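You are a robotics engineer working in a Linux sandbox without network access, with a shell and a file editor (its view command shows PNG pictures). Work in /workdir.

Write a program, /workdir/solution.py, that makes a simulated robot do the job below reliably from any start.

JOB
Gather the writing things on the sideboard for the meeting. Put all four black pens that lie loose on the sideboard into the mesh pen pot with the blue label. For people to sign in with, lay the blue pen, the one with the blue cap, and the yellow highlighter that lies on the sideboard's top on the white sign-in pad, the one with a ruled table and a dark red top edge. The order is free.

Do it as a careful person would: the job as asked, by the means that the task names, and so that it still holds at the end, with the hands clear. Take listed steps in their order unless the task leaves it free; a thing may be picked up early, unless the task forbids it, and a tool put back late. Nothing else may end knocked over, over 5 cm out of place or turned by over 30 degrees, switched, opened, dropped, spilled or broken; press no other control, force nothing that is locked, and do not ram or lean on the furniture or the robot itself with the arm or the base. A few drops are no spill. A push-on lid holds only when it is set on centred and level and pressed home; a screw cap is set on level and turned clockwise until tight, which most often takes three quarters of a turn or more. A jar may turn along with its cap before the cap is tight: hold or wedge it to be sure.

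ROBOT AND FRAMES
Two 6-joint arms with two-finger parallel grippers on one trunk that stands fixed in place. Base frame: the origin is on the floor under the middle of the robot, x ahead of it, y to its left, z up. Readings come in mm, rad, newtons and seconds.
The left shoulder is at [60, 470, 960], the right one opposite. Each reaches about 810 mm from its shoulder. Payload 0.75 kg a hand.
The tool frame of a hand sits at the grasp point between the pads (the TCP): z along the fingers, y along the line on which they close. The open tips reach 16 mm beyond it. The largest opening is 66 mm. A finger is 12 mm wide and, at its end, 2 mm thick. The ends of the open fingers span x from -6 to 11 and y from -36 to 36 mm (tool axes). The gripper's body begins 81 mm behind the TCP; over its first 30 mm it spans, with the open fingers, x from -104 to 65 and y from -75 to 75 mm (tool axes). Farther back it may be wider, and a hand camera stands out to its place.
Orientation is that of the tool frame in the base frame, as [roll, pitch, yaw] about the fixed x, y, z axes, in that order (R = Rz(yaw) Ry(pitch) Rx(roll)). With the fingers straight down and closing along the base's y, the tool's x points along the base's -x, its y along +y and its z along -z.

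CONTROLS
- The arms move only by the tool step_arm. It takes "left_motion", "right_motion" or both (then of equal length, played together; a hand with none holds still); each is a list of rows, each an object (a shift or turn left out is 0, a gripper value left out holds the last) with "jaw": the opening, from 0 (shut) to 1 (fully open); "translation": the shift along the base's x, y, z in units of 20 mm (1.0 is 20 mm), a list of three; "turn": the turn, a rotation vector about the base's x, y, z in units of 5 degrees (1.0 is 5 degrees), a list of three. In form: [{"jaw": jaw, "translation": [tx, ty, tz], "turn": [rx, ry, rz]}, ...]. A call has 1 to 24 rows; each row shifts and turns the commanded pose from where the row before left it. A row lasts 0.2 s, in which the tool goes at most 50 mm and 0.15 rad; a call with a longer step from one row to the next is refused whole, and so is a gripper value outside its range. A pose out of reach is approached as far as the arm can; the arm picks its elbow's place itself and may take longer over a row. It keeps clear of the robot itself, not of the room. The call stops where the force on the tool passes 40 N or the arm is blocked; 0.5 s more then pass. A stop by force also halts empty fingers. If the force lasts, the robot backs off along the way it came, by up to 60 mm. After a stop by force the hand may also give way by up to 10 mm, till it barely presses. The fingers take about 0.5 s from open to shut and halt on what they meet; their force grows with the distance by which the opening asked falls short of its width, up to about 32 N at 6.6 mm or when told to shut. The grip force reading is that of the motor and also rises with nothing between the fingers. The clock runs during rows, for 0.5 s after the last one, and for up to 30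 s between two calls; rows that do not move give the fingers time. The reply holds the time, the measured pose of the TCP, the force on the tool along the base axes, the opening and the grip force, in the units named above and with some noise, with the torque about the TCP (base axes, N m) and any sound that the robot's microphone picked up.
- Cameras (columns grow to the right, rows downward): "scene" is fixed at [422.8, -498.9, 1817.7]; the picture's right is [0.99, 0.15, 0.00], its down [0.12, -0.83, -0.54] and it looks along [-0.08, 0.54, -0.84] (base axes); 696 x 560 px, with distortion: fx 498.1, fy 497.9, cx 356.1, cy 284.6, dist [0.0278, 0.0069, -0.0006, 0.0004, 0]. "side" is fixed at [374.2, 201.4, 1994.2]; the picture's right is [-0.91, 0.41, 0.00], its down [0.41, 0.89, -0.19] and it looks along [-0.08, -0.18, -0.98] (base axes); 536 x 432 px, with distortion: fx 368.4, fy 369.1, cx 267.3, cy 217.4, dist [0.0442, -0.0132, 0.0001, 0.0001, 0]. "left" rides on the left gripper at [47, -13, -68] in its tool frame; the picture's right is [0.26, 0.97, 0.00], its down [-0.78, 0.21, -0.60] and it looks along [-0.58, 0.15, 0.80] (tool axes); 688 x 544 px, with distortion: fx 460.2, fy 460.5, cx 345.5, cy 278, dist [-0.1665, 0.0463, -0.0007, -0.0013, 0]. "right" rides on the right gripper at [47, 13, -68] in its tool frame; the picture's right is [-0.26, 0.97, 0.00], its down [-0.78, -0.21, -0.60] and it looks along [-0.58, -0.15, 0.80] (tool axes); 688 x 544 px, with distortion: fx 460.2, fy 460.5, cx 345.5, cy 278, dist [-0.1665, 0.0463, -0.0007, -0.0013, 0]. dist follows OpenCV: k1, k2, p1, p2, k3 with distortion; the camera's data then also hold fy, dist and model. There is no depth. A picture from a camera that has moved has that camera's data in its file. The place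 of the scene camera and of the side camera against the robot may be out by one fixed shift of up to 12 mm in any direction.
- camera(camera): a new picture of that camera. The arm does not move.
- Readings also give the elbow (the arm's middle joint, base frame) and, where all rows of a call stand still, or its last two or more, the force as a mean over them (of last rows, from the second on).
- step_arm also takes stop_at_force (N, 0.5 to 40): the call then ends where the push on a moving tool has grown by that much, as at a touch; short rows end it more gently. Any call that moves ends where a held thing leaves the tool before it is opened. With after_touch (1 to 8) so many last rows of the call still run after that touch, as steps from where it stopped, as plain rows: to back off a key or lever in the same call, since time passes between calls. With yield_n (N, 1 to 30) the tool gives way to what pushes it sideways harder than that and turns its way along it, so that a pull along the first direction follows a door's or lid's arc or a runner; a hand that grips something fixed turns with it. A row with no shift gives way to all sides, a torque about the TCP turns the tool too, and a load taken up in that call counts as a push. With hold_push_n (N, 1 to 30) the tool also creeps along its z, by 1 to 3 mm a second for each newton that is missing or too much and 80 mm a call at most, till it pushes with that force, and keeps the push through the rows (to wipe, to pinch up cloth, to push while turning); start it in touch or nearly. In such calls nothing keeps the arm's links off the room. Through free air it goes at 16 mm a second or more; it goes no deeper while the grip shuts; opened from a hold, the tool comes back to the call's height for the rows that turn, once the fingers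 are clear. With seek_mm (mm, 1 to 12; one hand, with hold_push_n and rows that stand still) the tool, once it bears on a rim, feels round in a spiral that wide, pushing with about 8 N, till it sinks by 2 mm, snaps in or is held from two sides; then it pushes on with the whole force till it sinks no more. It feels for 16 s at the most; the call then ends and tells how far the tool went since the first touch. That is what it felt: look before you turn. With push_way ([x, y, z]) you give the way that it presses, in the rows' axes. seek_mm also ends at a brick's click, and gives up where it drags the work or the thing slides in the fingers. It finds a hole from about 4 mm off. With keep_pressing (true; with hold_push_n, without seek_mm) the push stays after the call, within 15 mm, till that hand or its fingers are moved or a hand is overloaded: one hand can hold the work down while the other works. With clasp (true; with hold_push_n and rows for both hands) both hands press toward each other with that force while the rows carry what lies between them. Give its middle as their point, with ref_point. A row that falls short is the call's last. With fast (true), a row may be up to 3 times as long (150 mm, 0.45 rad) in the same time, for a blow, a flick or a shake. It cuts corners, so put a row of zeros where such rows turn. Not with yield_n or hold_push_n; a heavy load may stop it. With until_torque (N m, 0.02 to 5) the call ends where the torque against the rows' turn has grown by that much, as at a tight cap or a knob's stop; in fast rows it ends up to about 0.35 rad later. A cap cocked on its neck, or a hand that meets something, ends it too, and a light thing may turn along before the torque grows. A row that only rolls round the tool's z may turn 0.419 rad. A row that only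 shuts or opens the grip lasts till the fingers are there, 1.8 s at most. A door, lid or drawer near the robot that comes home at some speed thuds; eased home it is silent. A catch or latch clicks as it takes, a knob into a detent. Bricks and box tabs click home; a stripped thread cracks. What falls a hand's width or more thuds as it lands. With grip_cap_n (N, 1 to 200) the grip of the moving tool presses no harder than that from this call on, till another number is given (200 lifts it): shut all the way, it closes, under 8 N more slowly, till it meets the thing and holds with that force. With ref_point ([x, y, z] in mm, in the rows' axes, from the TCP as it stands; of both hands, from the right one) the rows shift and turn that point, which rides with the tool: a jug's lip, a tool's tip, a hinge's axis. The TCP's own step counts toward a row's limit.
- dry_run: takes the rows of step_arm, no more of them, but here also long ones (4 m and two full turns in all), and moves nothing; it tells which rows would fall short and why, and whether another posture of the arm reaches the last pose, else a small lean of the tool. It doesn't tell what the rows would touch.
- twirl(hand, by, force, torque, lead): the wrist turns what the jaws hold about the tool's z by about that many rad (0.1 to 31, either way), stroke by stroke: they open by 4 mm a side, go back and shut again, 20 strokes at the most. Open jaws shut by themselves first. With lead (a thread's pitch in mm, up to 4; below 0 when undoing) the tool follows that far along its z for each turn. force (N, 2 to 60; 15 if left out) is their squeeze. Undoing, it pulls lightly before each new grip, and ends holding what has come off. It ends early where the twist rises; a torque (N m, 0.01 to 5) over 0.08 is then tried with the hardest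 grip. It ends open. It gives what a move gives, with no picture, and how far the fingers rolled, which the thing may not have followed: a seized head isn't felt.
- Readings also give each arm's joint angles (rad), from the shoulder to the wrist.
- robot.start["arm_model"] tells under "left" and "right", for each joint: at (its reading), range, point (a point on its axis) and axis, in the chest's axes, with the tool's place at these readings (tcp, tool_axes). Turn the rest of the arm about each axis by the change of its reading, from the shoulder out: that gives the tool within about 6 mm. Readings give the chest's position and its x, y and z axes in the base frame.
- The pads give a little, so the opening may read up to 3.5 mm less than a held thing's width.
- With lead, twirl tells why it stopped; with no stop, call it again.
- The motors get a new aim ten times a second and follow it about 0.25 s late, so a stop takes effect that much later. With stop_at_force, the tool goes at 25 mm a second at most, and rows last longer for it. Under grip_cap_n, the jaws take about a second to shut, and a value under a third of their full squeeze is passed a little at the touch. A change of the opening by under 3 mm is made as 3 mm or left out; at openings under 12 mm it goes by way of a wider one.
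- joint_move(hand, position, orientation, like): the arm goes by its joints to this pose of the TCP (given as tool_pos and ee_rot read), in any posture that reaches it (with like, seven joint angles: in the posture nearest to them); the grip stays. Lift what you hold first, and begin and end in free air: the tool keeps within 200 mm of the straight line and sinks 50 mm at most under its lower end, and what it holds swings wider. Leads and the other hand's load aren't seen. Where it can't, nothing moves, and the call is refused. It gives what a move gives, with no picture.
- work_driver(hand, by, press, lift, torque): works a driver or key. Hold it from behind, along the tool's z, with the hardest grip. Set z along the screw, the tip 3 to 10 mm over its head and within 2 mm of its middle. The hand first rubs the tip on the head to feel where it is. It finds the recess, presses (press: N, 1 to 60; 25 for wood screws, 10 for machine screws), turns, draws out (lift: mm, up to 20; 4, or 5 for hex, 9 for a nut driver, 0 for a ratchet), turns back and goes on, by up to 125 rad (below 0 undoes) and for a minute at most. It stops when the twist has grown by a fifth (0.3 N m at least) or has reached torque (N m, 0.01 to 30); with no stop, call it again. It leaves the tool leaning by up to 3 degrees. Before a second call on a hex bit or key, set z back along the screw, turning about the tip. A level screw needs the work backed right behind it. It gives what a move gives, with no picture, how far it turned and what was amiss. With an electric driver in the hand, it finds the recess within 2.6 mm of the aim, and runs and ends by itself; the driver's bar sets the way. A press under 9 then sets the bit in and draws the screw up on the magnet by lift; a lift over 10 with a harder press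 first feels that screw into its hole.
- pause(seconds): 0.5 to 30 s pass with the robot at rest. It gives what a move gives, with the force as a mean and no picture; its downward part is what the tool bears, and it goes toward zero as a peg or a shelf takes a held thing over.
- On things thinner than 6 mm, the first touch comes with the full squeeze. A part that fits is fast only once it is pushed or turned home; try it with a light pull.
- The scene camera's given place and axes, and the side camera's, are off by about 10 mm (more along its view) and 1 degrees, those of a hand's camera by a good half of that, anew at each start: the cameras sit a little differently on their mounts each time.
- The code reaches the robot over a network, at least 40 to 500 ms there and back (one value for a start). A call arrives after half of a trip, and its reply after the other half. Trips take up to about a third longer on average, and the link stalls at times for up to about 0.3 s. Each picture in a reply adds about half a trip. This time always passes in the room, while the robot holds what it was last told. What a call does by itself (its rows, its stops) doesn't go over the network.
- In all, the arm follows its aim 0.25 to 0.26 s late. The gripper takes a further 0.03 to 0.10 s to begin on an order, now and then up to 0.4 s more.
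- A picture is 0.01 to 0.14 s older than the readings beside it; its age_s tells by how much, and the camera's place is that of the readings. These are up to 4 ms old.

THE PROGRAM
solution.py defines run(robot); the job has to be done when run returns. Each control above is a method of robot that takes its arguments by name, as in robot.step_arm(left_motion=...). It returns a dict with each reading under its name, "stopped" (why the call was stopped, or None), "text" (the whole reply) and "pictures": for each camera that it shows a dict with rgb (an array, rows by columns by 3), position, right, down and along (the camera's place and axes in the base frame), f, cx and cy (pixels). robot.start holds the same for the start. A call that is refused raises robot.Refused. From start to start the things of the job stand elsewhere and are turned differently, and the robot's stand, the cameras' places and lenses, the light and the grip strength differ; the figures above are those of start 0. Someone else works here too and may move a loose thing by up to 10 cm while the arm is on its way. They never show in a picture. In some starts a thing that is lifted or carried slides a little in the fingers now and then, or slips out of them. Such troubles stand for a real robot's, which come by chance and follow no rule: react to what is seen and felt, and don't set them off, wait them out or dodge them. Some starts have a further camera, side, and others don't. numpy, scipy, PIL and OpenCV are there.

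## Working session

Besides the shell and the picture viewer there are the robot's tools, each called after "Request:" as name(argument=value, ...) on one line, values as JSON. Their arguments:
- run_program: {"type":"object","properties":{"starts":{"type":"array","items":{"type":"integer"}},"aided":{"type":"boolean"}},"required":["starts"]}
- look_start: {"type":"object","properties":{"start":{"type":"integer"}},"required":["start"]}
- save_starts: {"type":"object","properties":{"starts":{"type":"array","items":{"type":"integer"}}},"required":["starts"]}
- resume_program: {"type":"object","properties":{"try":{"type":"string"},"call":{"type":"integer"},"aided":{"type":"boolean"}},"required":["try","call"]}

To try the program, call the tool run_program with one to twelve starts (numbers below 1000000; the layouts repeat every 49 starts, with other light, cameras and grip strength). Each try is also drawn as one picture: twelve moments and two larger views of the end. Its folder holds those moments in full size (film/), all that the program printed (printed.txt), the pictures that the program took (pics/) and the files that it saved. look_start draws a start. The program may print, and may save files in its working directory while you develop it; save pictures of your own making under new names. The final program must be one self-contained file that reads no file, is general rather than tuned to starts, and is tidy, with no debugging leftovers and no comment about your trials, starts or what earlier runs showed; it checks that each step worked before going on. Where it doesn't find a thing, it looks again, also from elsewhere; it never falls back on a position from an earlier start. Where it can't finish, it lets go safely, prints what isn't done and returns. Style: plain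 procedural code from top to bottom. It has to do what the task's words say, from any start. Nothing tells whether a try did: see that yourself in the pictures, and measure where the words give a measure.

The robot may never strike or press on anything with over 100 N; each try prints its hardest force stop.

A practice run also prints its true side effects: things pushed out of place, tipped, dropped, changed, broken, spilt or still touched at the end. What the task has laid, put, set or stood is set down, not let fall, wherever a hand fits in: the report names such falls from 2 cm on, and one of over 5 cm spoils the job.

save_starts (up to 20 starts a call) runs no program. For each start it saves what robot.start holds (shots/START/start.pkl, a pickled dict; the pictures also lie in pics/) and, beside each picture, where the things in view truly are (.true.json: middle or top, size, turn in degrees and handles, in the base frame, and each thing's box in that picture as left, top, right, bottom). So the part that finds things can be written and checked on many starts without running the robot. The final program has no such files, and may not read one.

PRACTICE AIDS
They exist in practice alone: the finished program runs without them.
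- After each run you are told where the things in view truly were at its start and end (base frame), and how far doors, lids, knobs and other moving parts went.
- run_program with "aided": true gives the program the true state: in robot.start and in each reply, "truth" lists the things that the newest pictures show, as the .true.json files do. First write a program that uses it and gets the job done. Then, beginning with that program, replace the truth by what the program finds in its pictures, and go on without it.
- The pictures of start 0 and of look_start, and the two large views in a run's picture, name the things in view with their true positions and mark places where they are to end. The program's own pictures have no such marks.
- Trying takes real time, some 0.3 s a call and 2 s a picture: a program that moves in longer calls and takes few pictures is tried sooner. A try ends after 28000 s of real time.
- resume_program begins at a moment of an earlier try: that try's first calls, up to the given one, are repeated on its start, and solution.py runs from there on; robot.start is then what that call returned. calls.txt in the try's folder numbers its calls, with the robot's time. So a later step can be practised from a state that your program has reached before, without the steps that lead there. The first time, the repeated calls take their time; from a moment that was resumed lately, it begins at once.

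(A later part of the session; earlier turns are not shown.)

```bash
cd /workdir && wc -l src/*.py && cat src/a_geom.py src/b_pad.py src/c_move.py
```

```text
  246 src/a_geom.py
  132 src/b_pad.py
   70 src/c_move.py
   77 src/d_calib.py
  214 src/e_find.py
  188 src/g_plan.py
  263 src/h_act.py
   97 src/y_main.py
   74 src/z_wrap.py
 1361 total
"""Put the four black pens into the blue-labelled pot and lay the blue pen and the highlighter on the sign-in pad.

The arms' readings are some degrees off, so each arm first calibrates itself on the ruled pad.
Lengths are in mm and angles in rad; a pose is a 4 x 4 matrix in the base frame.
"""
import itertools

import cv2
import numpy as np
from scipy import ndimage
from scipy.optimize import least_squares, minimize
from scipy.spatial.transform import Rotation

DEG = np.pi / 180
HANDS = ("left", "right")
WORK_MIDDLE = (550, 0, 908)  # where the search for the pad begins
TALLEST = 215.0  # height over the top that clears all things on it
WALL = 175.0  # how far the top is free behind the pad's middle
# The spaces that the hands keep out of: the side of the pad, and where they begin beside and ahead of its middle.
CLUTTER = [(-1, 275.0, -55.0), (-1, 385.0, -180.0), (1, 650.0, -180.0)]
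MOST_STEPS = 40

# The pad in its own frame: the origin is in the middle of its top, and x points to the red edge.
PAD_HALF = np.array([148.5, 105.0])
PAD_THICK = 8.0
PAD_RED_FROM = 138.5
PAD_ROWS = np.linspace(-133.6, 107.0, 15)
PAD_COLUMNS = np.array([-92.3, -46.1, 8.5, 75.7, 92.5])

# A thing's frame lies on its axis at one end, with x toward the other. A pen's lies at the tail.
BLACK, BLUE, YELLOW = "black pen", "blue pen", "highlighter"
LENGTH = {BLACK: 147.0, BLUE: 147.0, YELLOW: 124.0}
RADIUS = {BLACK: 4.7, BLUE: 4.7, YELLOW: 8.0}
COUNT = {BLACK: 4, BLUE: 1, YELLOW: 1}
POT_RADIUS = 44.0
POT_HEIGHT = 98.0
POT_FLOOR = 4.0
FULL_POT = (54.0, 138.0)  # radius and height of a pot with pens standing in it

# The hand in its tool frame.
JAW_MAX = 66.0
TIP_Z = 16.0
TIP_CORNERS = np.array([[6.0, -33.0, 16.0], [6.0, 33.0, 16.0]])
# The corners of three cuts through the left finger of a shut hand.
FINGER_CUTS = np.array([[(-4.3, 0, 16), (6, 0, 16), (-4.3, 1.2, 16), (6, 1.2, 16)],
                        [(-23, 5, -37), (19.5, 5, -37), (-14, 32, -37), (14, 32, -37)],
                        [(-28, 7, -60), (25, 7, -60), (-14, 35, -60), (14, 35, -60)]])
# The rest of the hand as boxes: rail, bracket, body and camera.
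HAND_BOXES = [((-19, -78, -104), (24, 78, -78)), ((-104, -24, -138), (-32, 24, -100)),
              ((-32, -30, -200), (24, 30, -104)), ((24, -26, -104), (65, 26, -70))]
# Half of the band within which friction holds each joint still.
JOINT_PLAY = np.array([3.5, 16.0, 11.0, 4.0, 8.0, 3.5]) / 1000

# How far an arm may differ from its readings: joint angles, shoulder, links, and the camera's shift and turn.
ARM_SPREAD = np.array([0.04, 0.03, 0.03, 0.05, 0.05, 0.06] + [30.0, 30.0, 15.0] + [3.0] * 3 + [5.0] * 3 + [0.012] * 3)

state = {}


class Trouble(Exception):
    """A step that didn't work."""


# ---------------------------------------------------------------- poses and kinematics

def pose(position=(0, 0, 0), rotvec=(0, 0, 0)):
    result = np.eye(4)
    result[:3, :3] = cv2.Rodrigues(np.array(rotvec, float))[0]
    result[:3, 3] = position
    return result


def turn(axis, angle):
    return pose(rotvec=np.eye(3)["xyz".index(axis)] * angle)


def apply(frame, points):
    return np.asarray(points, float) @ frame[:3, :3].T + frame[:3, 3]


def rotvec_between(start, end):
    return Rotation.from_matrix(end[:3, :3] @ start[:3, :3].T).as_rotvec()


def heading(frame):
    return np.arctan2(frame[1, 0], frame[0, 0])


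def wrapped(angle):
    return (angle + np.pi) % (2 * np.pi) - np.pi


def hand_pose(tcp, yaw=0.0, pitch=0.0, roll=0.0):
    """Fingers down, then pitched to point ahead, rolled to point left, and yawed."""
    return pose(tcp) @ turn("z", yaw) @ turn("x", roll) @ turn("y", np.pi - pitch)


def read_pose(hand):
    reading = state["reading"]
    return pose(reading[hand + "_tool_pos"], Rotation.from_euler("xyz", reading[hand + "_ee_rot"]).as_rotvec())


def forward(shape, q):
    """The tool's pose at joint angles q. An arm's shape is its shoulder's place and its three links' lengths."""
    upper, fore, wrist = (pose((0, 0, length)) for length in shape[3:])
    return (pose(shape[:3], (0, 0, q[0])) @ turn("y", q[1]) @ upper @ turn("y", q[2]) @ fore
            @ turn("z", q[3]) @ turn("y", q[4]) @ turn("z", q[5]) @ wrist)


def inverse(shape, tool):
    """Joint angles with the elbow up. Out of reach, the arm comes out straight."""
    upper, fore, wrist = shape[3:]
    span = tool[:3, 3] - wrist * tool[:3, 2] - shape[:3]
    bend = np.arccos(np.clip((span @ span - upper ** 2 - fore ** 2) / (2 * upper * fore), -1, 1))
    swing = np.arctan2(span[1], span[0])
    lean = np.arctan2(np.hypot(*span[:2]), span[2]) - np.arctan2(fore * np.sin(bend), upper + fore * np.cos(bend))
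    rest = (turn("z", swing) @ turn("y", lean + bend)).T[:3, :3] @ tool[:3, :3]
    return np.array([swing, lean, bend, np.arctan2(rest[1, 2], rest[0, 2]),
                     np.arccos(np.clip(rest[2, 2], -1, 1)), np.arctan2(rest[2, 1], -rest[2, 0])])


def read_joints(hand):
    return inverse(state[hand]["shape"], read_pose(hand))


def set_up_arm(hand, start):
    """Take the arm's shape, its joint limits and its camera's mount from the start data."""
    model = start["arm_model"][hand]
    points = np.array(model["point"] + [model["tcp"]])[[1, 3, 5, 7]]
    shape = np.r_[points[0] + start["chest position"], np.linalg.norm(np.diff(points, axis=0), axis=1)]
    arm = state[hand] = {"shape": shape, "errors": np.zeros(18), "play": np.zeros(6), "views": [], "tips": None}
    limits = np.delete(model["range"], 2, axis=0)
    limits[1:3] += (read_joints(hand) - np.delete(model["at"], 2))[1:3, None]
    limits[2, 0] = 0.3   # clear of the straight elbow
    limits[4, 0] = 0.25  # and of the straight wrist
    arm["limits"] = limits
    arm["mount"] = np.linalg.inv(read_pose(hand)) @ told_camera(start["pictures"][hand])["pose"]


def pose_at(hand, q, errors=None):
    """Where the tool really is at these joint readings."""
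    errors = state[hand]["errors"] if errors is None else errors
    return forward(state[hand]["shape"] + errors[6:12], q + errors[:6])


def true_pose(hand):
    return pose_at(hand, read_joints(hand))


def joints_for(hand, tool):
    errors = state[hand]["errors"]
    return inverse(state[hand]["shape"] + errors[6:12], tool) - errors[:6]


def joint_margin(hand, tool):
    q, limits = joints_for(hand, tool), state[hand]["limits"]
    return min((q - limits[:, 0]).min(), (limits[:, 1] - q).min())


# ---------------------------------------------------------------- cameras

def told_camera(picture):
    axes = np.array([picture["right"], picture["down"], picture["along"]], float).T
    return {"pose": pose(picture["position"], Rotation.from_matrix(axes).as_rotvec()),
            "focal": np.array([picture["f"], picture.get("fy", picture["f"])]),
            "centre": np.array([picture["cx"], picture["cy"]]),
            "dist": np.array(picture.get("dist", np.zeros(5)), float),
            "rgb": picture["rgb"], "free": np.ones(picture["rgb"].shape[:2], np.float32)}


def project(view, points, camera=None):
    """Pixels of base-frame points; what is behind the camera or far aside lands outside the picture."""
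    camera = view["pose"] if camera is None else camera
    local = (np.asarray(points, float) - camera[:3, 3]) @ camera[:3, :3]
    depth = np.maximum(local[..., 2], 1e-3)
    x, y = local[..., 0] / depth, local[..., 1] / depth
    r2 = np.minimum(x * x + y * y, 2.0)
    k1, k2, p1, p2, k3 = view["dist"]
    radial = 1 + r2 * (k1 + r2 * (k2 + r2 * k3))
    bent = np.stack([x * radial + 2 * p1 * x * y + p2 * (r2 + 2 * x * x),
                     y * radial + 2 * p2 * x * y + p1 * (r2 + 2 * y * y)], -1)
    return np.clip(bent * view["focal"] + view["centre"], -5000, 5000)


def sample(image, pixels):
    pixels = pixels.astype(np.float32)
    return cv2.remap(image, pixels[..., 0], pixels[..., 1], cv2.INTER_LINEAR)


def plane_pixels(view, frame, half, step):
    """Pixels of a square grid on the xy plane of a frame; columns run along x, rows along y."""
    xs, ys = (np.arange(-round(h / step), round(h / step) + 1) * step for h in half)
    grid = xs[None, :, None] * frame[:3, 0] + ys[:, None, None] * frame[:3, 1] + frame[:3, 3]
    return project(view, grid)


def log_colours(view):
    if "log" not in view:
        view["log"] = np.log(view["rgb"].astype(np.float32) + 8)
    return view["log"]


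def mount_pose(hand, errors=None):
    errors = state[hand]["errors"] if errors is None else errors
    return state[hand]["mount"] @ pose(errors[12:15], errors[15:])


def finger_pieces(opening):
    """Points that span the convex pieces of both fingers."""
    for side, first in itertools.product((-1, 1), range(len(FINGER_CUTS) - 1)):
        corners = (FINGER_CUTS[first:first + 2].reshape(-1, 3) + (0, opening / 2, 0)) * (1, side, 1)
        yield np.linspace(corners[:, None], corners[None], 6).reshape(-1, 3)


def finger_mask(view, mount):
    """The part of a hand camera's picture that its own fingers cover."""
    covered = np.zeros(view["rgb"].shape[:2], np.uint8)
    for points in finger_pieces(view["opening"]):
        pixels = project(view, points, mount)
        cv2.fillConvexPoly(covered, cv2.convexHull(np.round(pixels).astype(np.int32)), 1)
    return covered


def place_view(view):
    """Give a hand camera's picture the pose and the finger mask that follow from the present calibration."""
    hand = view["hand"]
    view["pose"] = pose_at(hand, view["q"]) @ mount_pose(hand)
    brush = cv2.getStructuringElement(cv2.MORPH_ELLIPSE, (61, 61) if state[hand]["tips"] is None else (9, 9))
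    view["free"] = 1 - cv2.dilate(finger_mask(view, mount_pose(hand)), brush).astype(np.float32)


def make_view(name, picture):
    view = told_camera(picture)
    if name in HANDS:
        tool = view["pose"] @ np.linalg.inv(state[name]["mount"])
        view.update(hand=name, q=inverse(state[name]["shape"], tool), opening=state["reading"][name + "_opening"])
        place_view(view)
    else:
        view["pose"] = state.get(name, view["pose"])
    return view


def look(name):
    return make_view(name, state["robot"].camera(camera=name)["pictures"][name])


# ---------------------------------------------------------------- finding the pad

def plain_light(view):
    """The picture's brightness without thin dark lines."""
    return cv2.morphologyEx(log_colours(view)[..., 1], cv2.MORPH_CLOSE, np.ones((5, 5)))


def match_pad(view):
    """Search a room camera's picture for a white sheet of the pad's size with a red edge."""
    step, reach, guess = 3.0, 450, pose(WORK_MIDDLE)
    colours = log_colours(view)
    red = cv2.blur(colours[..., 0] - np.maximum(colours[..., 1], colours[..., 2]), (3, 3))
    layers = np.dstack([plain_light(view), np.clip(red - np.median(red) - 0.1, 0, 0.3), view["free"]])
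    flat = sample(layers, plane_pixels(view, guess, [reach + 190] * 2, step))
    long_side, short_side = (2 * PAD_HALF / step).astype(int)
    front, back, side = (int(round(v / step)) for v in (PAD_HALF[0], PAD_RED_FROM, PAD_HALF[1]))
    middle = flat.shape[0] // 2
    border = middle - int(reach / step)
    best = (-np.inf, guess)
    for yaw in np.arange(-180, 180, 4.0):
        light, red, free = cv2.split(cv2.warpAffine(flat, cv2.getRotationMatrix2D((middle, middle), yaw, 1), flat.shape[:2]))
        free = cv2.erode(free, np.ones((5, 5))) > 0.99
        light = cv2.GaussianBlur(light, (0, 0), 1.0)
        across = cv2.blur(np.clip(cv2.Sobel(light, -1, 1, 0) / 8, -0.12, 0.12) * free, (1, short_side))
        along = cv2.blur(np.clip(cv2.Sobel(light, -1, 0, 1) / 8, -0.12, 0.12) * free, (long_side, 1))
        strip = cv2.blur(red * free, (3, short_side))
        score = (np.roll(across, front, 1) - np.roll(across, -back, 1) + np.roll(strip, -back - 2, 1)
                 + np.roll(along, side, 0) - np.roll(along, -side, 0))
        _, top, _, cell = cv2.minMaxLoc(score[border:-border, border:-border])
        if top > best[0]:
            best = (top, guess @ turn("z", yaw * DEG) @ pose((*(np.array(cell) + border - middle) * step, 0)))
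    return best[1]


def pad_marks(rules):
    """Points on the pad's outline and rules, their outward normals, and which of them are on rules."""
    marks = []
    for y in np.arange(-98, 99, 5.0):
        marks += [(-PAD_HALF[0], y, -1, 0, 0), (PAD_RED_FROM, y, 1, 0, 0)]
    for x in np.arange(-142, 134, 5.0):
        marks += [(x, -PAD_HALF[1], 0, -1, 0), (x, PAD_HALF[1], 0, 1, 0)]
    if rules:
        marks += [(x, y, 1, 0, 1) for x in PAD_ROWS for y in np.arange(-86, 87, 9.0) if abs(y - PAD_COLUMNS).min() > 3]
        marks += [(x + dx, y, 0, 1, 1) for y in PAD_COLUMNS for x in PAD_ROWS[:-2] for dx in (4.5, 8.6, 12.7)]
    marks = np.array(marks)
    zero = np.zeros(len(marks))
    return np.c_[marks[:, :2], zero], np.c_[marks[:, 2:4], zero], marks[:, 4:] > 0


def catch_pad(view, pad):
    """Try many camera poses round the expected one, and keep the one that fits the pad's outline best."""
    random = np.random.default_rng(0)
    spread = np.array([15.0] * 3 + [3 * DEG] * 3)
    layers = np.dstack([cv2.GaussianBlur(plain_light(view), (0, 0), 1.5), view["free"]])
    points, normals, _ = (values[::3] for values in pad_marks(False))
    best = np.zeros((1, 6))
    for count, width, scatter in ((12000, 9, 1.0), (4000, 6, 0.4), (3000, 4, 0.2), (3000, 2.5, 0.1), (2000, 1.5, 0.05)):
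        trials = best[random.integers(len(best), size=count)] + scatter * spread * random.normal(size=(count, 6))
        axes = Rotation.from_rotvec(trials[:, 3:]).as_matrix()
        inside, outside = (
            sample(layers, project(view, (apply(np.linalg.inv(view["pose"]) @ pad, points + side * width * normals)
                                          - trials[:, None, :3]) @ axes, np.eye(4))) for side in (-1, 1))
        seen = np.minimum(inside[..., 1], outside[..., 1]) > 0.99
        score = np.where(seen, np.clip((inside - outside)[..., 0] / 0.2, 0, 1), 0.4).sum(1)
        best = trials[np.argsort(0.3 * ((trials / spread) ** 2).sum(1) - score)[:40]]
    return view["pose"] @ pose(best[0, :3], best[0, 3:])


def find_edges(view, camera, pad, reach, rules):
    """Search across the pad's expected lines. Returns what is found, and how many of the marks are in sight."""
    points, normals, on_rule = pad_marks(rules)
    pixels = project(view, apply(pad, points), camera)
    along = project(view, apply(pad, points + np.cross((0, 0, 1), normals)), camera) - pixels
    along /= np.linalg.norm(along, axis=1, keepdims=True) + 1e-9
    across = along[:, ::-1] * (1, -1)
    scale = ((project(view, apply(pad, points + normals), camera) - pixels) * across).sum(1, keepdims=True)
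    across *= np.sign(scale)
    offsets = np.arange(-40, 40.1, 0.5)
    lines = pixels[:, None] + offsets[:, None] * across[:, None]
    light = log_colours(view)[..., 1] if rules else plain_light(view)
    profile = np.mean([sample(light, lines + t * along[:, None]) for t in range(-3, 4)], axis=0)
    response = np.where(on_rule, 25 * ndimage.gaussian_filter1d(profile, 2, order=2),
                        -5 * ndimage.gaussian_filter1d(profile, 2, order=1))
    free = ndimage.minimum_filter1d(sample(view["free"], lines), 17) > 0.99
    response *= free & (abs(offsets) <= np.clip(reach * abs(scale), 1.5, 36))
    rows, peak = np.arange(len(points)), np.clip(response.argmax(1), 1, len(offsets) - 2)
    before, top, after = (response[rows, peak + k] for k in (-1, 0, 1))
    found = (top > 0.07) & (before > 0) & (after > 0)
    offset = offsets[peak] + 0.25 * (before - after) / np.minimum(before - 2 * top + after, -1e-9)
    edges = apply(pad, points[found]), (pixels + offset[:, None] * across)[found], across[found]
    return edges, free[:, len(offsets) // 2].sum()


def trace_pad(view, camera, pad):
    """Fit a camera's pose to the pad's lines. Returns it with its covariance and the share of lines that agree."""
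    spread = np.array([20.0] * 3 + [3 * DEG] * 3)

    def misfit(x):
        points, pixels, across = edges
        return np.r_[((project(view, points, camera @ pose(x[:3], x[3:])) - pixels) * across).sum(1), x / spread]

    for reach, rules in ((7, False), (5, True), (3, True), (2, True)):
        edges, in_sight = find_edges(view, camera, pad, reach, rules)
        if len(edges[0]) < 25:
            return camera, np.diag(spread ** 2), 0.0
        fit = least_squares(misfit, np.zeros(6), x_scale=spread, loss="soft_l1", f_scale=reach / 6, max_nfev=15)
        camera = camera @ pose(fit.x[:3], fit.x[3:])
    return camera, np.linalg.inv(fit.jac.T @ fit.jac), (abs(fit.fun[:-6]) < 0.8).sum() / max(in_sight, 100)


def find_finger_tips(views):
    """Pixels of the open fingers' tip corners. The brightest of several pictures shows only the fingers dark."""
    light = np.max([cv2.GaussianBlur(log_colours(view)[..., 1], (0, 0), 0.8) for view in views], axis=0)
    mount = state[views[0]["hand"]]["mount"]
    shape = finger_mask(views[0], mount).astype(np.float32)
    outline = cv2.GaussianBlur(shape, (0, 0), 6) - cv2.GaussianBlur(shape, (0, 0), 1.5)
    tips, zoom, half, reach = [], 4, 10, 80
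    for corner, side in zip(TIP_CORNERS, (-1, 1)):
        x, y = project(views[0], corner, mount).astype(int)
        around = light[y - 20 - reach:y + 55 + reach, x - 40 - reach:x + 40 + reach]
        match = cv2.matchTemplate(around, outline[y - 20:y + 55, x - 40:x + 40], cv2.TM_CCOEFF)
        x, y = np.array(cv2.minMaxLoc(match)[3]) - reach + (x, y)
        patch = cv2.resize(np.exp(light[y - half:y + half, x - half:x + half]), None, fx=zoom, fy=zoom)
        dark = np.uint8(patch <= np.percentile(patch, (5, 50)).mean())
        rows, columns = np.nonzero(cv2.morphologyEx(dark, cv2.MORPH_OPEN, np.ones((5, 5))))
        if not len(rows):
            return None
        tip = np.argmin(rows + side * columns)
        tips.append((np.array([columns[tip], rows[tip]]) + 0.5) / zoom - 0.5 + (x - half, y - half))
    return np.array(tips)


# ---------------------------------------------------------------- moving

def play(hand, rows):
    for first in range(0, len(rows), 24):
        try:
            state["reading"] = state["robot"].step_arm(**{hand + "_motion": rows[first:first + 24]})
        except state["robot"].Refused as refusal:
            raise Trouble(f"a move was refused ({refusal})") from refusal
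        if state["reading"]["stopped"]:
            state[hand]["play"] = np.zeros(6)
            raise Trouble(f"the {hand} arm was {state['reading']['stopped']}")


def rows_along(path, pace):
    """Rows that follow a finely spaced path of poses by at most pace mm each."""
    lengths = [max(np.linalg.norm(b[:3, 3] - a[:3, 3]) / pace, np.linalg.norm(rotvec_between(a, b)) / 0.11, 1e-6)
               for a, b in zip(path, path[1:])]
    done = np.r_[0, np.cumsum(lengths)]
    stops = [path[i] for i in np.searchsorted(done, np.linspace(0, done[-1], int(done[-1]) + 2) - 1e-9)]
    return [{"translation": ((b[:3, 3] - a[:3, 3]) / 20).tolist(), "turn": (rotvec_between(a, b) / (5 * DEG)).tolist()}
            for a, b in zip(stops, stops[1:])]


def straight_path(start, end, count):
    shift, rotvec = end[:3, 3] - start[:3, 3], rotvec_between(start, end)
    return [pose(start[:3, 3] + t * shift, t * rotvec) @ pose(-start[:3, 3]) @ start for t in np.linspace(0, 1, count)]


def move(hand, tool, pace=30.0, straight=True, jaw=None):
    """Bring the tool to a true pose, and lead each joint by its friction."""
    arm, start, now, goal = state[hand], read_pose(hand), read_joints(hand), joints_for(hand, tool)
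    shape = arm["shape"]
    last_stretch = goal - (inverse(shape, straight_path(start, forward(shape, goal), 5)[-2]) if straight else now)
    way = np.clip(last_stretch / (0.0005 if straight else 0.002), -1, 1)
    aim = np.clip(goal + (np.sign(way) * JOINT_PLAY - arm["play"]) * abs(way), *arm["limits"].T)
    if straight:
        rows = rows_along(straight_path(start, forward(shape, aim), 201), pace)
    else:
        rows = rows_along([forward(shape, q) for q in np.linspace(now, aim, 401)], pace)
    if jaw is not None:
        rows[0]["jaw"] = jaw / JAW_MAX
    play(hand, rows + [{}])
    reached = read_joints(hand)
    held = np.clip(arm["play"] + aim - reached, -JOINT_PLAY, JOINT_PLAY)
    arm["play"] = np.where((abs(reached - now) > 0.002) & (abs(way) == 1), way * JOINT_PLAY, held)
    if np.linalg.norm(true_pose(hand)[:3, 3] - tool[:3, 3]) > 45:
        raise Trouble(f"the {hand} arm didn't get there")


def hand_points(opening):
    """Points all over the hand, in its tool frame."""
    boxes = [np.stack(np.meshgrid(*[np.linspace(a, b, 2 + int((b - a) / 18)) for a, b in zip(*box)]), -1).reshape(-1, 3)
             for box in HAND_BOXES]
    fingers = (np.linspace(FINGER_CUTS[0], FINGER_CUTS[1], 6).reshape(-1, 3), FINGER_CUTS[2])
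    fingers = np.concatenate(fingers) + (0, opening / 2, 0)
    return np.concatenate(boxes + [fingers, fingers * (1, -1, 1)])


def viewing_pose(hand, target, distance, yaw, pitch, roll=0.0):
    """The tool's pose in which its camera sees the target between the fingertips, from that distance."""
    camera = state[hand]["mount"][:3, 3]
    ray = np.array([0, 0, TIP_Z]) - camera
    return hand_pose(target, yaw, pitch, roll) @ pose(-camera - ray * distance / np.linalg.norm(ray))


def bearing(hand, point):
    offset = np.asarray(point)[:2] - state[hand]["shape"][:2]
    return np.arctan2(offset[1], offset[0])
```

```bash
cd /workdir && cat src/d_calib.py src/e_find.py
```

```text
# ---------------------------------------------------------------- calibration

def pose_gap(first, second):
    """Shift and turn from the first pose to the second, in the first one's axes."""
    gap = np.linalg.inv(first) @ second
    return np.r_[gap[:3, 3], cv2.Rodrigues(gap[:3, :3])[0].ravel()]


def view_misfit(view, errors):
    hand = view["hand"]
    return view["weight"] @ pose_gap(view["traced"], pose_at(hand, view["q"], errors) @ mount_pose(hand, errors))


def fit_arm(hand):
    """Fit the arm's errors to its views of the pad and of its own fingertips. Returns the worst view's misfit."""
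    arm = state[hand]

    def misfit(errors):
        parts = [view_misfit(view, errors) for view in arm["views"]] + [errors / ARM_SPREAD]
        if arm["tips"] is not None:
            parts.append((project(arm["views"][0], TIP_CORNERS, mount_pose(hand, errors)) - arm["tips"]).ravel())
        return np.concatenate(parts)

    arm["errors"] = least_squares(misfit, arm["errors"], x_scale=ARM_SPREAD, loss="soft_l1", f_scale=3, max_nfev=20).x
    return max(np.linalg.norm(view_misfit(view, arm["errors"])) for view in arm["views"])


def note_pad(view, camera):
    """Trace the pad in a hand camera's picture. Tells whether its lines agree."""
    view["traced"], covariance, share = trace_pad(view, camera, state["pad"])
    covariance = covariance + np.diag([0.8 ** 2] * 3 + [(0.2 * DEG) ** 2] * 3)
    view["weight"] = np.linalg.inv(np.linalg.cholesky(covariance))
    return share >= 0.8


def high_enough(points):
    """Tells whether these points pass above whatever may stand on the top."""
    x, y, z = apply(np.linalg.inv(state["top"]), points).T
    return (z > np.where((y < -PAD_HALF[1] - 110) & (x > -PAD_HALF[0] - 30), TALLEST, 100)).all()


def calibration_poses(hand, count):
    """Reachable poses that look at the pad, as different from each other as may be."""
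    ahead, points = bearing(hand, state["pad"][:3, 3]), hand_points(JAW_MAX)
    middle = state["pad"][:3, 3] - 25 * np.array([np.cos(ahead), np.sin(ahead), 0])
    options = [viewing_pose(hand, middle, distance, ahead + yaw * DEG, pitch * DEG, roll * DEG)
               for distance, pitch, yaw, roll in itertools.product(
                   (330, 260, 400), (0, 10, -15, 20, -30, 30), (0, -25, 25, -50, 50), (0, -18, 18))]
    options = [tool for tool in options if joint_margin(hand, tool) > 0.08 and high_enough(apply(tool, points))]
    if len(options) < count:
        raise Trouble(f"the {hand} arm can't look at the pad")
    joints = np.array([joints_for(hand, tool) for tool in options]) * (2, 2, 2, 1, 1.5, 0.7)
    chosen = [0]
    while len(chosen) < count:
        chosen.append(np.linalg.norm(joints[:, None] - joints[chosen], axis=2).min(1).argmax())
    order = [chosen.pop(0)]
    while chosen:
        order.append(chosen.pop(np.linalg.norm(joints[chosen] - joints[order[-1]], axis=1).argmin()))
    return [options[i] for i in order]


def calibrate(hand, count):
    """Look at the pad from several poses and fit the arm to what it sees. Tells whether all agrees."""
    arm, pictures = state[hand], []
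    arm.update(views=[], tips=None, errors=np.zeros(18))
    for tool in calibration_poses(hand, count):
        move(hand, tool, straight=False, jaw=JAW_MAX)
        pictures.append(look(hand))
        if note_pad(pictures[-1], catch_pad(pictures[-1], state["pad"])):
            arm["views"].append(pictures[-1])
            fit_arm(hand)
    if len(arm["views"]) < 5:
        return False
    arm["tips"] = find_finger_tips(pictures)
    return arm["tips"] is not None and fit_arm(hand) < 5


# ---------------------------------------------------------------- finding things

def colour_layers(view):
    """Brightness, its square and blueness, each only where the picture is free, and that mask."""
    if "layers" not in view:
        red, green, blue = cv2.split(np.log(cv2.medianBlur(view["rgb"], 5).astype(np.float32) + 8))
        light = (red + green + blue) / 3
        view["layers"] = np.dstack([light, light ** 2, blue - red, np.ones_like(red)]) * view["free"][..., None]
    return view["layers"]


def strip_reader(flat, step):
    """Gives a function that reads, for every cell, the brightness, roughness and blueness of a strip near it."""
    means = {}

    def strip(first, last, aside=0.0, width=3.0):
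        size = (2 * int((last - first) / step / 2) + 1, 2 * int(width / step / 2) + 1)
        if size not in means:
            light, square, blue, free = cv2.split(cv2.blur(flat, size, borderType=cv2.BORDER_CONSTANT))
            free = np.where(free > 0.7, free, np.nan)
            means[size] = np.array([light / free, np.sqrt(abs(square / free - (light / free) ** 2)), blue / free])
        return np.roll(means[size], (-round(aside / step), -round((first + last) / 2 / step)), (1, 2))
    return strip


def pen_score(strip):
    """How well a gel pen fits with its tail at a cell: a cream stub, then a grey refill and a darker grip."""
    def beside(first, last, aside, width=3.0):
        return np.array([strip(first, last, side * aside, width) for side in (-1, 1)])

    def tint(part, flanks):
        """On wood a pen shows as bluer than its flanks, and on paper as darker."""
        return np.maximum(part[2] - np.fmax(*flanks[:, 2]), (np.fmin(*flanks[:, 0]) - part[0]) / 8)

    stub, refill, barrel, grip = strip(9, 26), strip(35, 52), strip(55, 74), strip(94, 103, 0, 6)
    by_refill = beside(35, 52, 7.5)
    stands_out = np.maximum(stub[0] - np.fmax(*beside(9, 26, 4.5, 1)[:, 0]), np.fmin(*by_refill[:, 0]) - refill[0])
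    # Each cue, with the value that it should reach and the shortfall that costs the whole score.
    cues = [(stub[0] - refill[0], 0.25, 0.3), (refill[0] - stub[0], -0.8, 0.5), (stands_out, 0.15, 0.3),
            (refill[0] - grip[0], 0.6, 2.5), (refill[2] - stub[2], 0.055, 0.2), (barrel[2] - stub[2], 0.05, 0.3),
            (grip[2] - stub[2], 0.065, 0.4), (stub[2] - grip[2], -0.3, 0.3), (tint(refill, by_refill), 0.05, 0.35),
            (tint(grip, beside(94, 103, 9)), 0.05, 0.4), (-stub[1] - refill[1] - grip[1] / 2, 0.0, 1.5)]
    return 1 - sum(np.maximum(wanted - cue, 0) / shortfall for cue, wanted, shortfall in cues)


def pen_candidates(view, frame, reach):
    """The poses within reach of a frame at which a pen fits better than next to them, best first."""
    step, rim, found = 1.5, 9, []
    flat = sample(colour_layers(view), plane_pixels(view, frame, [reach + 130] * 2, step))
    middle, cells = flat.shape[0] // 2, int(reach / step)
    corner = middle - cells - rim
    for yaw in range(0, 360, 3):
        warp = cv2.getRotationMatrix2D((middle, middle), yaw, 1) - [[0, 0, corner]] * 2
        turned = cv2.warpAffine(flat, warp, (len(flat) - corner, 2 * (cells + rim) + 1))
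        scores = np.nan_to_num(pen_score(strip_reader(turned, step)))[rim:-rim, rim:rim + 2 * cells + 1]
        for row, column in np.argwhere((scores > 0.1) & (scores == cv2.dilate(scores, np.ones((5, 5))))):
            found.append((scores[row, column], yaw, (column - cells) * step, (row - cells) * step))
    return [frame @ turn("z", yaw * DEG) @ pose((x, y, 0)) for _, yaw, x, y in sorted(found, reverse=True)[:80]]


def centre_pen(view, place):
    """Move a pen's pose onto the line about which the picture is mirrored. Also tells how well, for each 10 mm."""
    flat = sample(colour_layers(view), plane_pixels(view, place @ pose((56, 0, 0)), (50, 14), 0.5))
    cuts = flat[:, 1:].reshape(len(flat), 10, -1, 4).mean(2)
    slopes = ndimage.gaussian_filter1d(cuts[..., [0, 2]] / np.maximum(cuts[..., 3:], 0.01) * (1, 2), 1.2, axis=0, order=1)
    slopes /= np.hypot(np.linalg.norm(slopes, axis=2, keepdims=True), 0.07)
    slopes *= ndimage.minimum_filter1d(cuts[..., 3:], 5, axis=0) > 0.5
    rows, aside = np.arange(-12, 13)[:, None] + len(flat) // 2, np.arange(3, 15)
    mirrored = np.maximum(-(slopes[rows + aside] * slopes[rows - aside]).sum(3), -0.1).sum(1) / 4
    ends = np.array(list(itertools.product(np.arange(-2, 2.1, 0.25), np.arange(-3, 3.1, 0.25))))
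    lines = np.linspace(*ends.T, 10, axis=1) * 2 + 12
    fits = ndimage.map_coordinates(mirrored, [lines, np.broadcast_to(np.arange(10), lines.shape)], order=1)
    best = fits.sum(1).argmax()
    first, last = ends[best]
    return place @ pose((11, first, 0), (0, 0, (last - first) / 90)) @ pose((-11, 0, 0)), fits[best]


def fit_pen(view, place):
    """Fit a pen's pose to its middle line and to the end of its stub, and score it there."""
    place, mirrored = centre_pen(view, settle(view, BLACK, place))
    flat = sample(colour_layers(view), plane_pixels(view, place @ pose((55, 0, 0)), (65, 12), 0.5))
    light, _, _, free = flat[21:28].mean(0).T
    stub_end = 48 + ndimage.gaussian_filter1d(light / np.maximum(free, 0.01), 4, order=1)[68:93].argmin()
    score = (np.nan_to_num(pen_score(strip_reader(flat, 0.5))[24, stub_end - 40]) + (mirrored.mean() - 0.8) / 4
             - max(0, 0.5 - np.sort(mirrored)[:5].mean()) / 2 - max(0, 0.3 - mirrored[:2].mean()))
    # A slanting look meets the stub's skin before its axis.
    x, y, z = apply(np.linalg.inv(place), view["pose"][:3, 3]) - (30, 0, 0)
    return score, place @ pose((stub_end / 2 - 30 + 2.5 * x / np.hypot(y, z), 0, 0))


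def axis_points(kind, place):
    return apply(place, np.linspace((0, 0, 0), (LENGTH[kind], 0, 0), 31))


def middle_of(thing):
    return apply(thing["place"], (LENGTH[thing["kind"]] / 2, 0, 0))


def on_pad(points, margin=0.0):
    return (abs(apply(np.linalg.inv(state["pad"]), points)[..., :2]) < PAD_HALF - margin).all()


def on_top(point):
    """Tells whether a point is over the sideboard, which is little deeper than the pad is long."""
    return -20 < apply(np.linalg.inv(state["top"]), point)[0] + PAD_HALF[0] < 2 * PAD_HALF[0] + 40


def settle(view, kind, place):
    """Slide the ends of a find along their rays to the height at which they rest on the top or on the pad."""
    points, camera = axis_points(kind, place), view["pose"][:3, 3]
    heights = [state["table"] + RADIUS[kind] + PAD_THICK * (on_pad(points[15]) or on_pad(points[end])) for end in (0, -1)]
    first, last = (camera + (end - camera) * (height - camera[2]) / (end[2] - camera[2])
                   for end, height in zip(points[[0, -1]], heights))
    x, y, z = last - first
    return pose(first) @ turn("z", np.arctan2(y, x)) @ turn("y", -np.arctan2(z, np.hypot(x, y)))


def pen_kind(view, place):
    """Tell a pen by the colour of its cap, or by that of its refill where the cap is hidden."""
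    _, _, blueness, free = sample(colour_layers(view), project(view, axis_points(BLACK, place))[None])[0].T
    stub, refill, cap = (blueness[part].sum() / free[part].sum() if free[part].mean() > 0.1 else np.nan
                         for part in (slice(2, 6), slice(7, 11), slice(25, 30)))
    return BLUE if (2 * (refill - stub) if np.isnan(cap) else cap - stub) > 0.4 else BLACK


def gap_between(thing, other):
    """The least distance between two things' axes, as seen from above."""
    first, second = (axis_points(each["kind"], each["place"])[:, :2] for each in (thing, other))
    return np.linalg.norm(first[:, None] - second, axis=2).min()


def pens_in(view, middle, reach):
    """The pens round a place. Of finds that lie across one another, the best is kept."""
    frame, pens = pose((*middle[:2], state["table"] + RADIUS[BLACK] + PAD_THICK * on_pad(middle))), []
    for score, place in sorted((fit_pen(view, place) for place in pen_candidates(view, frame, reach)), key=lambda fit: -fit[0]):
        pen = {"kind": BLACK, "place": place, "score": score}
        if score > 0.15 and all(gap_between(pen, other) > 5.5 for other in pens):
            pens.append(dict(pen, kind=pen_kind(view, place)))
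    return pens


def highlighters_in(view, middle, reach):
    """Yellow sticks that have a highlighter's size at the height of the top."""
    frame, half = pose((*middle[:2], state["table"] + RADIUS[YELLOW])), int(reach + LENGTH[YELLOW] / 2)
    pixels = plane_pixels(view, frame, (half, half), 1.0)
    red, green, blue = cv2.split(cv2.GaussianBlur(sample(log_colours(view), pixels), (0, 0), 1.0))
    yellow = (green - blue > 0.6) & (abs(red - green - 0.05) < 0.3) & (sample(view["free"], pixels) > 0.99)
    labels, _ = ndimage.label(cv2.morphologyEx(np.uint8(yellow), cv2.MORPH_CLOSE, np.ones((5, 5))))
    found = []
    for label in np.nonzero(np.bincount(labels.ravel())[1:] > 1000)[0] + 1:
        cells = np.argwhere(labels == label)[:, ::-1] - half
        variances, axes = np.linalg.eigh(np.cov(cells.T))
        width, length = np.sqrt(12 * variances)
        yaw = np.arctan(axes[1, 1] / (axes[0, 1] or 1e-9))
        place = frame @ pose((*cells.mean(0), 0), (0, 0, yaw)) @ pose((-LENGTH[YELLOW] / 2, 0, 0))
        x, y, z = abs(apply(np.linalg.inv(place), view["pose"][:3, 3]) - (LENGTH[YELLOW] / 2, 0, 0))
        if -14 < length - LENGTH[YELLOW] < 22 + 20 * x / z and width < 26 + 16 * y / z:
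            found.append({"kind": YELLOW, "place": settle(view, YELLOW, place), "score": 1.0})
    return found


def pot_scores(view, middle, reach):
    """For cells 2 mm apart round a place: how well a black foot ring and rim fit, and how much of them is in sight."""
    offsets, border = np.arange(-reach, reach + 1, 2), 27
    foot, rim = (sample(colour_layers(view), plane_pixels(view, pose((*middle[:2], state["table"] + height)),
                                                          [reach + 2 * border] * 2, 2)) for height in (3, POT_HEIGHT - 2))
    foot, rim = (np.where(flat[..., 3] > 0.99, flat[..., 0], np.nan) for flat in (foot, rim))
    to_camera = view["pose"][:2, 3] - np.dstack(np.meshgrid(middle[0] + offsets, middle[1] + offsets))
    score, seen = np.zeros((2, len(offsets), len(offsets)))

    def ring(flat, outside):
        column, row = np.round(outward * (POT_RADIUS + outside) / 2).astype(int) + border
        return flat[row:row + len(offsets), column:column + len(offsets)]

    for angle in np.arange(0, 360, 10) * DEG:
        outward = np.array([np.cos(angle), np.sin(angle)])
        foot_edge = np.minimum(ring(foot, 3), ring(foot, 8)) - np.minimum(ring(foot, -1.5), ring(foot, -3.5))
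        rim_edge = np.fmax(ring(rim, 6), ring(rim, -8)) - ring(rim, -1)
        cue = np.where(to_camera @ outward > -0.1 * (view["pose"][2, 3] - state["table"]), foot_edge / 0.5, rim_edge / 0.25)
        score += np.nan_to_num(np.clip(cue, -1, 1))
        seen += np.isfinite(cue)
    return score / 36, seen / 36


def pots_in(views, middle, reach, least):
    """Where pots stand round a place by all these pictures together, the best fit first."""
    score, seen = np.sum([pot_scores(view, middle, reach) for view in views], axis=0)
    fit = cv2.GaussianBlur(score / np.maximum(seen, 0.65), (0, 0), 0.7)
    peaks = np.argwhere((fit > least) & (fit == ndimage.maximum_filter(fit, 41)))
    places = [middle[:2] + 2 * peak[::-1] - reach for peak in sorted(peaks, key=lambda peak: -fit[tuple(peak)])]
    return [at for at in places if on_top((*at, state["table"]))]


def label_blue(views, at):
    """The largest share of a pot's wall that shows blue in one of these pictures."""
    angles, heights = np.meshgrid(np.arange(0, 360, 6) * DEG, np.arange(10, 36, 4))
    wall = np.dstack([at[0] + 41.5 * np.cos(angles), at[1] + 41.5 * np.sin(angles), state["table"] + heights])
    return max((sample(colour_layers(view), project(view, wall))[..., 2] > 0.7).mean() for view in views)


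def pot_size(pot):
    return FULL_POT if pot["full"] else (POT_RADIUS, POT_HEIGHT)


def without_pots(view):
    """The same picture, with the pots and what stands in them no longer counted as free."""
    free, angles = view["free"].copy(), np.arange(0, 360, 15) * DEG
    circle = np.c_[np.cos(angles), np.sin(angles), 0 * angles]
    for pot in state["pots"]:
        radius, height = pot_size(pot)
        outline = np.r_[circle * (POT_RADIUS - 3), circle * radius + (0, 0, height)] + (*pot["at"], state["table"])
        if (apply(np.linalg.inv(view["pose"]), outline)[:, 2] > 20).all():
            cv2.fillConvexPoly(free, cv2.convexHull(project(view, outline).astype(np.int32)), 0)
    return {**{key: value for key, value in view.items() if key != "layers"}, "free": free}
```

```bash
cd /workdir && cat src/g_plan.py
```

```text
# ---------------------------------------------------------------- planning

def raised(frame, height):
    return pose((0, 0, height)) @ frame


def clearance(points, pots=None):
    """How far points keep from the wall and from the pots, which are taken as solids."""
    gaps = [WALL - apply(np.linalg.inv(state["top"]), points)[:, 0].max()]
    for pot in state["pots"] if pots is None else pots:
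        radius, height = pot_size(pot)
        gaps.append(np.maximum(np.linalg.norm(points[:, :2] - pot["at"], axis=1) - radius,
                               points[:, 2] - state["table"] - height).min())
    return min(gaps)


def straying(points):
    """How deep points reach into the spaces at the sideboard's two ends, where tall things stand."""
    x, y, z = apply(np.linalg.inv(state["top"]), points).T
    depths = [np.min([side * y - start, x - front, TALLEST - z], axis=0).max() for side, start, front in CLUTTER]
    return max(0.0, *depths)


def grip_on(kind, along, pitch, flip=False, roll=0.0):
    """The tool's pose in a lying thing's frame, with the fingertips down at the surface that it lies on."""
    corner = (0.85 + 5.15 * np.clip(pitch / (20 * DEG), -1, 1), 0, TIP_Z)
    lift = (RADIUS[kind] + 3.3) * abs(np.sin(roll)) - RADIUS[kind]
    tip = (along, -lift * np.tan(roll) * (-1 if flip else 1), lift)
    return hand_pose(tip, np.pi * flip, pitch, roll) @ pose(np.negative(corner))


def tool_merit(hand, tool, pots=None):
    """1 where a pose at the surface, also when lifted, is well within reach and clear; below 0 where it won't do."""
    shape = state[hand]["shape"]
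    if np.linalg.norm(apply(tool, (0, 0, -shape[5])) - shape[:3]) > shape[3] + shape[4] + 30:
        return -1.0
    margin = min(joint_margin(hand, raised(tool, height)) for height in (0, 35))
    if margin < 0.04:
        return -1.0
    points = apply(tool, state["hand points"])
    over_top = points[state["hand points"][:, 2] < -60, 2].min() - state["table"]
    return min((margin - 0.04) / 0.16, (clearance(points, pots) - 8) / 12, (over_top - 13) / 6, 1 - straying(points) / 12)


def side_gaps(thing, along):
    """Free room for a finger on a thing's right and on its left at a place along it."""
    to_thing = np.linalg.inv(thing["place"])
    points = [np.c_[apply(to_thing, axis_points(other["kind"], other["place"]))[:, :2], np.full(31, RADIUS[other["kind"]])]
              for other in state["things"] if other is not thing]
    if not on_pad(apply(thing["place"], (along, 0, 0))):
        edge = apply(to_thing @ state["pad"], pad_marks(False)[0])
        points.append(np.c_[edge[:, :2], np.full(len(edge), 3.0)])
    x, y, size = np.concatenate(points + [np.zeros((0, 3))]).T
    gaps = abs(y) - size - RADIUS[thing["kind"]]
    return [np.min(gaps[(abs(x - along) < 14) & (side * y > 0)], initial=30.0) for side in (-1, 1)]


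def pick_plans(hand, thing, alongs, pitches, flips, pots=None):
    """Ways to pick a thing up, best first. The first of the places along it and of the pitches are liked best."""
    plans = []
    for along, pitch, flip, roll in itertools.product(alongs, pitches, flips, (0, -7, 7, -13, 13, -20, 20)):
        grip = grip_on(thing["kind"], along, pitch * DEG, flip, roll * DEG)
        tool = thing["place"] @ grip
        merit = tool_merit(hand, tool, pots)
        if merit > 0:
            backward = max(0, tool[0, 0])
            failed = sum(np.linalg.norm(pose_gap(tool, other) * (1, 1, 1, 100, 100, 100)) < 15 for other in state["failed"])
            merit -= ((roll / 25) ** 2 + abs(along - alongs[0]) / 200 + abs(pitch - pitches[0]) / 300
                      + max(0, 8 - min(side_gaps(thing, along))) / 50 + backward / 3 + failed / 4)
            plans.append({"hand": hand, "thing": thing, "grip": grip, "merit": merit, "along": along,
                          "angles": (np.pi * flip, pitch * DEG, roll * DEG)})
    return sorted(plans, key=lambda plan: -plan["merit"])


def best_of(plans):
    return max(filter(None, plans), key=lambda plan: plan["merit"], default=None)


def stand_in_pot(hand, grip):
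    """The best pose for a pen, held like this, cap down in the pot and leaning away from the hand; and its merit."""
    pot, best = state["pots"][0], (0.0, None)
    pots = [dict(pot, full=False)] + state["pots"][1:]
    aside = (12, -12, 0)[min(state["in pot"], 2)]
    for swing, lean in itertools.product((0, -15, 15, -30, 30, -45, 45, 60, 75), (15, 8, 20)):
        floor = pose((*pot["at"], state["table"] + POT_FLOOR + 4), (0, 0, heading(state["top"]) + swing * DEG))
        place = floor @ pose((-14, aside, 0)) @ turn("y", (90 + lean) * DEG) @ pose((-LENGTH[BLACK], 0, 0), (np.pi, 0, 0))
        margin = min(joint_margin(hand, raised(place @ grip, height)) for height in (0, 60, POT_HEIGHT + 20))
        points = apply(place @ grip, state["hand points"])
        merit = (min((margin - 0.05) / 0.15, (clearance(points, pots) - 5) / 10, 1 - straying(points) / 12)
                 * (1 - abs(swing) / 300 - abs(lean - 15) / 100))
        best = max(best, (merit, place), key=lambda option: option[0])
    return best


def nearer_hand(point):
    return min(HANDS, key=lambda hand: np.linalg.norm(state[hand]["shape"][:2] - point[:2]))


def plan_into_pot(pen):
    """Take a pen by its tail and stand it in the pot. The plan keeps clear of pens that may stand there by then."""
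    hand, plans = nearer_hand(state["pots"][0]["at"]), []
    for plan in pick_plans(hand, pen, (24, 17), (35, 25), (False,), [dict(pot, full=True) for pot in state["pots"]])[:4]:
        merit, place = stand_in_pot(hand, plan["grip"])
        if place is not None:
            plans.append(dict(plan, merit=plan["merit"] + merit - 1, place=place, into="pot"))
    return best_of(plans)


def pad_places(thing, spacing):
    """Places on the pad that are clear of the other things, each with its distances from the pad's ends and sides."""
    kind, to_pad = thing["kind"], np.linalg.inv(state["pad"])
    taken = [axis_points(other["kind"], to_pad @ other["place"])[::2] for other in state["things"] if other is not thing]
    taken = np.concatenate(taken + [[(1e4, 0, 0)]])
    for x, y, yaw in itertools.product((-85, -68, -50, -25, 0, 40), range(-84, 85, 12), range(-180, 180, 15)):
        place = pose((x, y, RADIUS[kind]), (0, 0, yaw * DEG)) @ pose((-LENGTH[kind] / 2, 0, 0))
        points = axis_points(kind, place)[::3]
        inside = (PAD_HALF - abs(points[:, :2])).min(0)
        if inside[1] > 0 and np.linalg.norm(points[:, None] - taken, axis=2).min() > spacing:
            yield state["pad"] @ place, inside


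def plan_onto_pad(thing, places):
    """The best way for either hand to carry a thing to one of these (cost, place) pairs."""
    alongs = {YELLOW: (62, 49, 75), BLUE: (70, 52, 95), BLACK: (70, 52, 86, 98, 108)}[thing["kind"]]
    pitches = (0, 8, -8, 15, -15, 22, -22, 30, -30, 38, 45)
    plans = [plan for hand in HANDS for plan in pick_plans(hand, thing, alongs, pitches, (False, True))]
    places, best = sorted(places, key=lambda option: option[0]), None
    for plan in sorted(plans, key=lambda plan: -plan["merit"]):
        for cost, place in places:
            if best and plan["merit"] - cost < best["merit"] + 0.03:
                break
            merit = tool_merit(plan["hand"], place @ plan["grip"])
            if merit > 0:
                best = best_of([best, dict(plan, merit=plan["merit"] + merit - 1 - cost, place=place, into="pad")])
    return best


def plan_regrip(pen):
    """Lay a pen on the pad where its tail can be taken well."""
    hand, grip, places = nearer_hand(state["pots"][0]["at"]), grip_on(BLACK, 24, 35 * DEG), []
    for place, inside in pad_places(pen, 23):
        merit = tool_merit(hand, place @ grip) if inside[1] > 18 and place[0, 0] > 0.8 else 0
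        if merit > 0.6:
            swing = wrapped(heading(place) - heading(state["pad"]))
            way = np.linalg.norm(place[:2, 3] - state["pots"][0]["at"])
            places.append((1 - merit + way / 1000 + abs(swing) / 3 + max(0, 10 - inside[0]) / 200, place))
    return plan_onto_pad(pen, places)


def plan_signing(thing):
    """Lay a thing near the pad's middle. A place at its edge serves only to hand the thing on."""
    places = []
    for place, inside in pad_places(thing, 35):
        off_middle = np.linalg.norm(middle_of(dict(thing, place=place)) - state["pad"][:3, 3])
        swing = wrapped(heading(place) - heading(thing["place"]))
        if inside.min() > (20 if on_pad(middle_of(thing)) else 0):
            places.append((off_middle / 250 + abs(swing) / 8 + max(0, 30 - inside.min()) / 40, place))
    return plan_onto_pad(thing, places)


def things_of(kind):
    return [thing for thing in state["things"] if thing["kind"] == kind and not thing.get("lost")]


def lacking(kind):
    """Tells whether a thing of this kind is unaccounted for."""
    return len(things_of(kind)) + state["in pot"] * (kind == BLACK) < COUNT[kind]


def laid_out(kind):
    return any(on_pad(axis_points(kind, thing["place"]), RADIUS[kind] + 4) for thing in things_of(kind))


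def next_plan():
    """First free the awkward black pens while the pot is empty, then fill the pot, and at last lay out the pad."""
    if state["pots"]:
        direct = [(pen, plan_into_pot(pen)) for pen in things_of(BLACK)]
        awkward = [pen for pen, plan in direct if not plan or (plan["merit"] < 0.3 and not on_pad(middle_of(pen)))]
        plan = best_of(map(plan_regrip, awkward)) or best_of(plan for _, plan in direct)
        if plan:
            return plan
    for kind in (YELLOW, BLUE):
        plan = not laid_out(kind) and best_of(map(plan_signing, things_of(kind)))
        if plan:
            return plan
    return None
```

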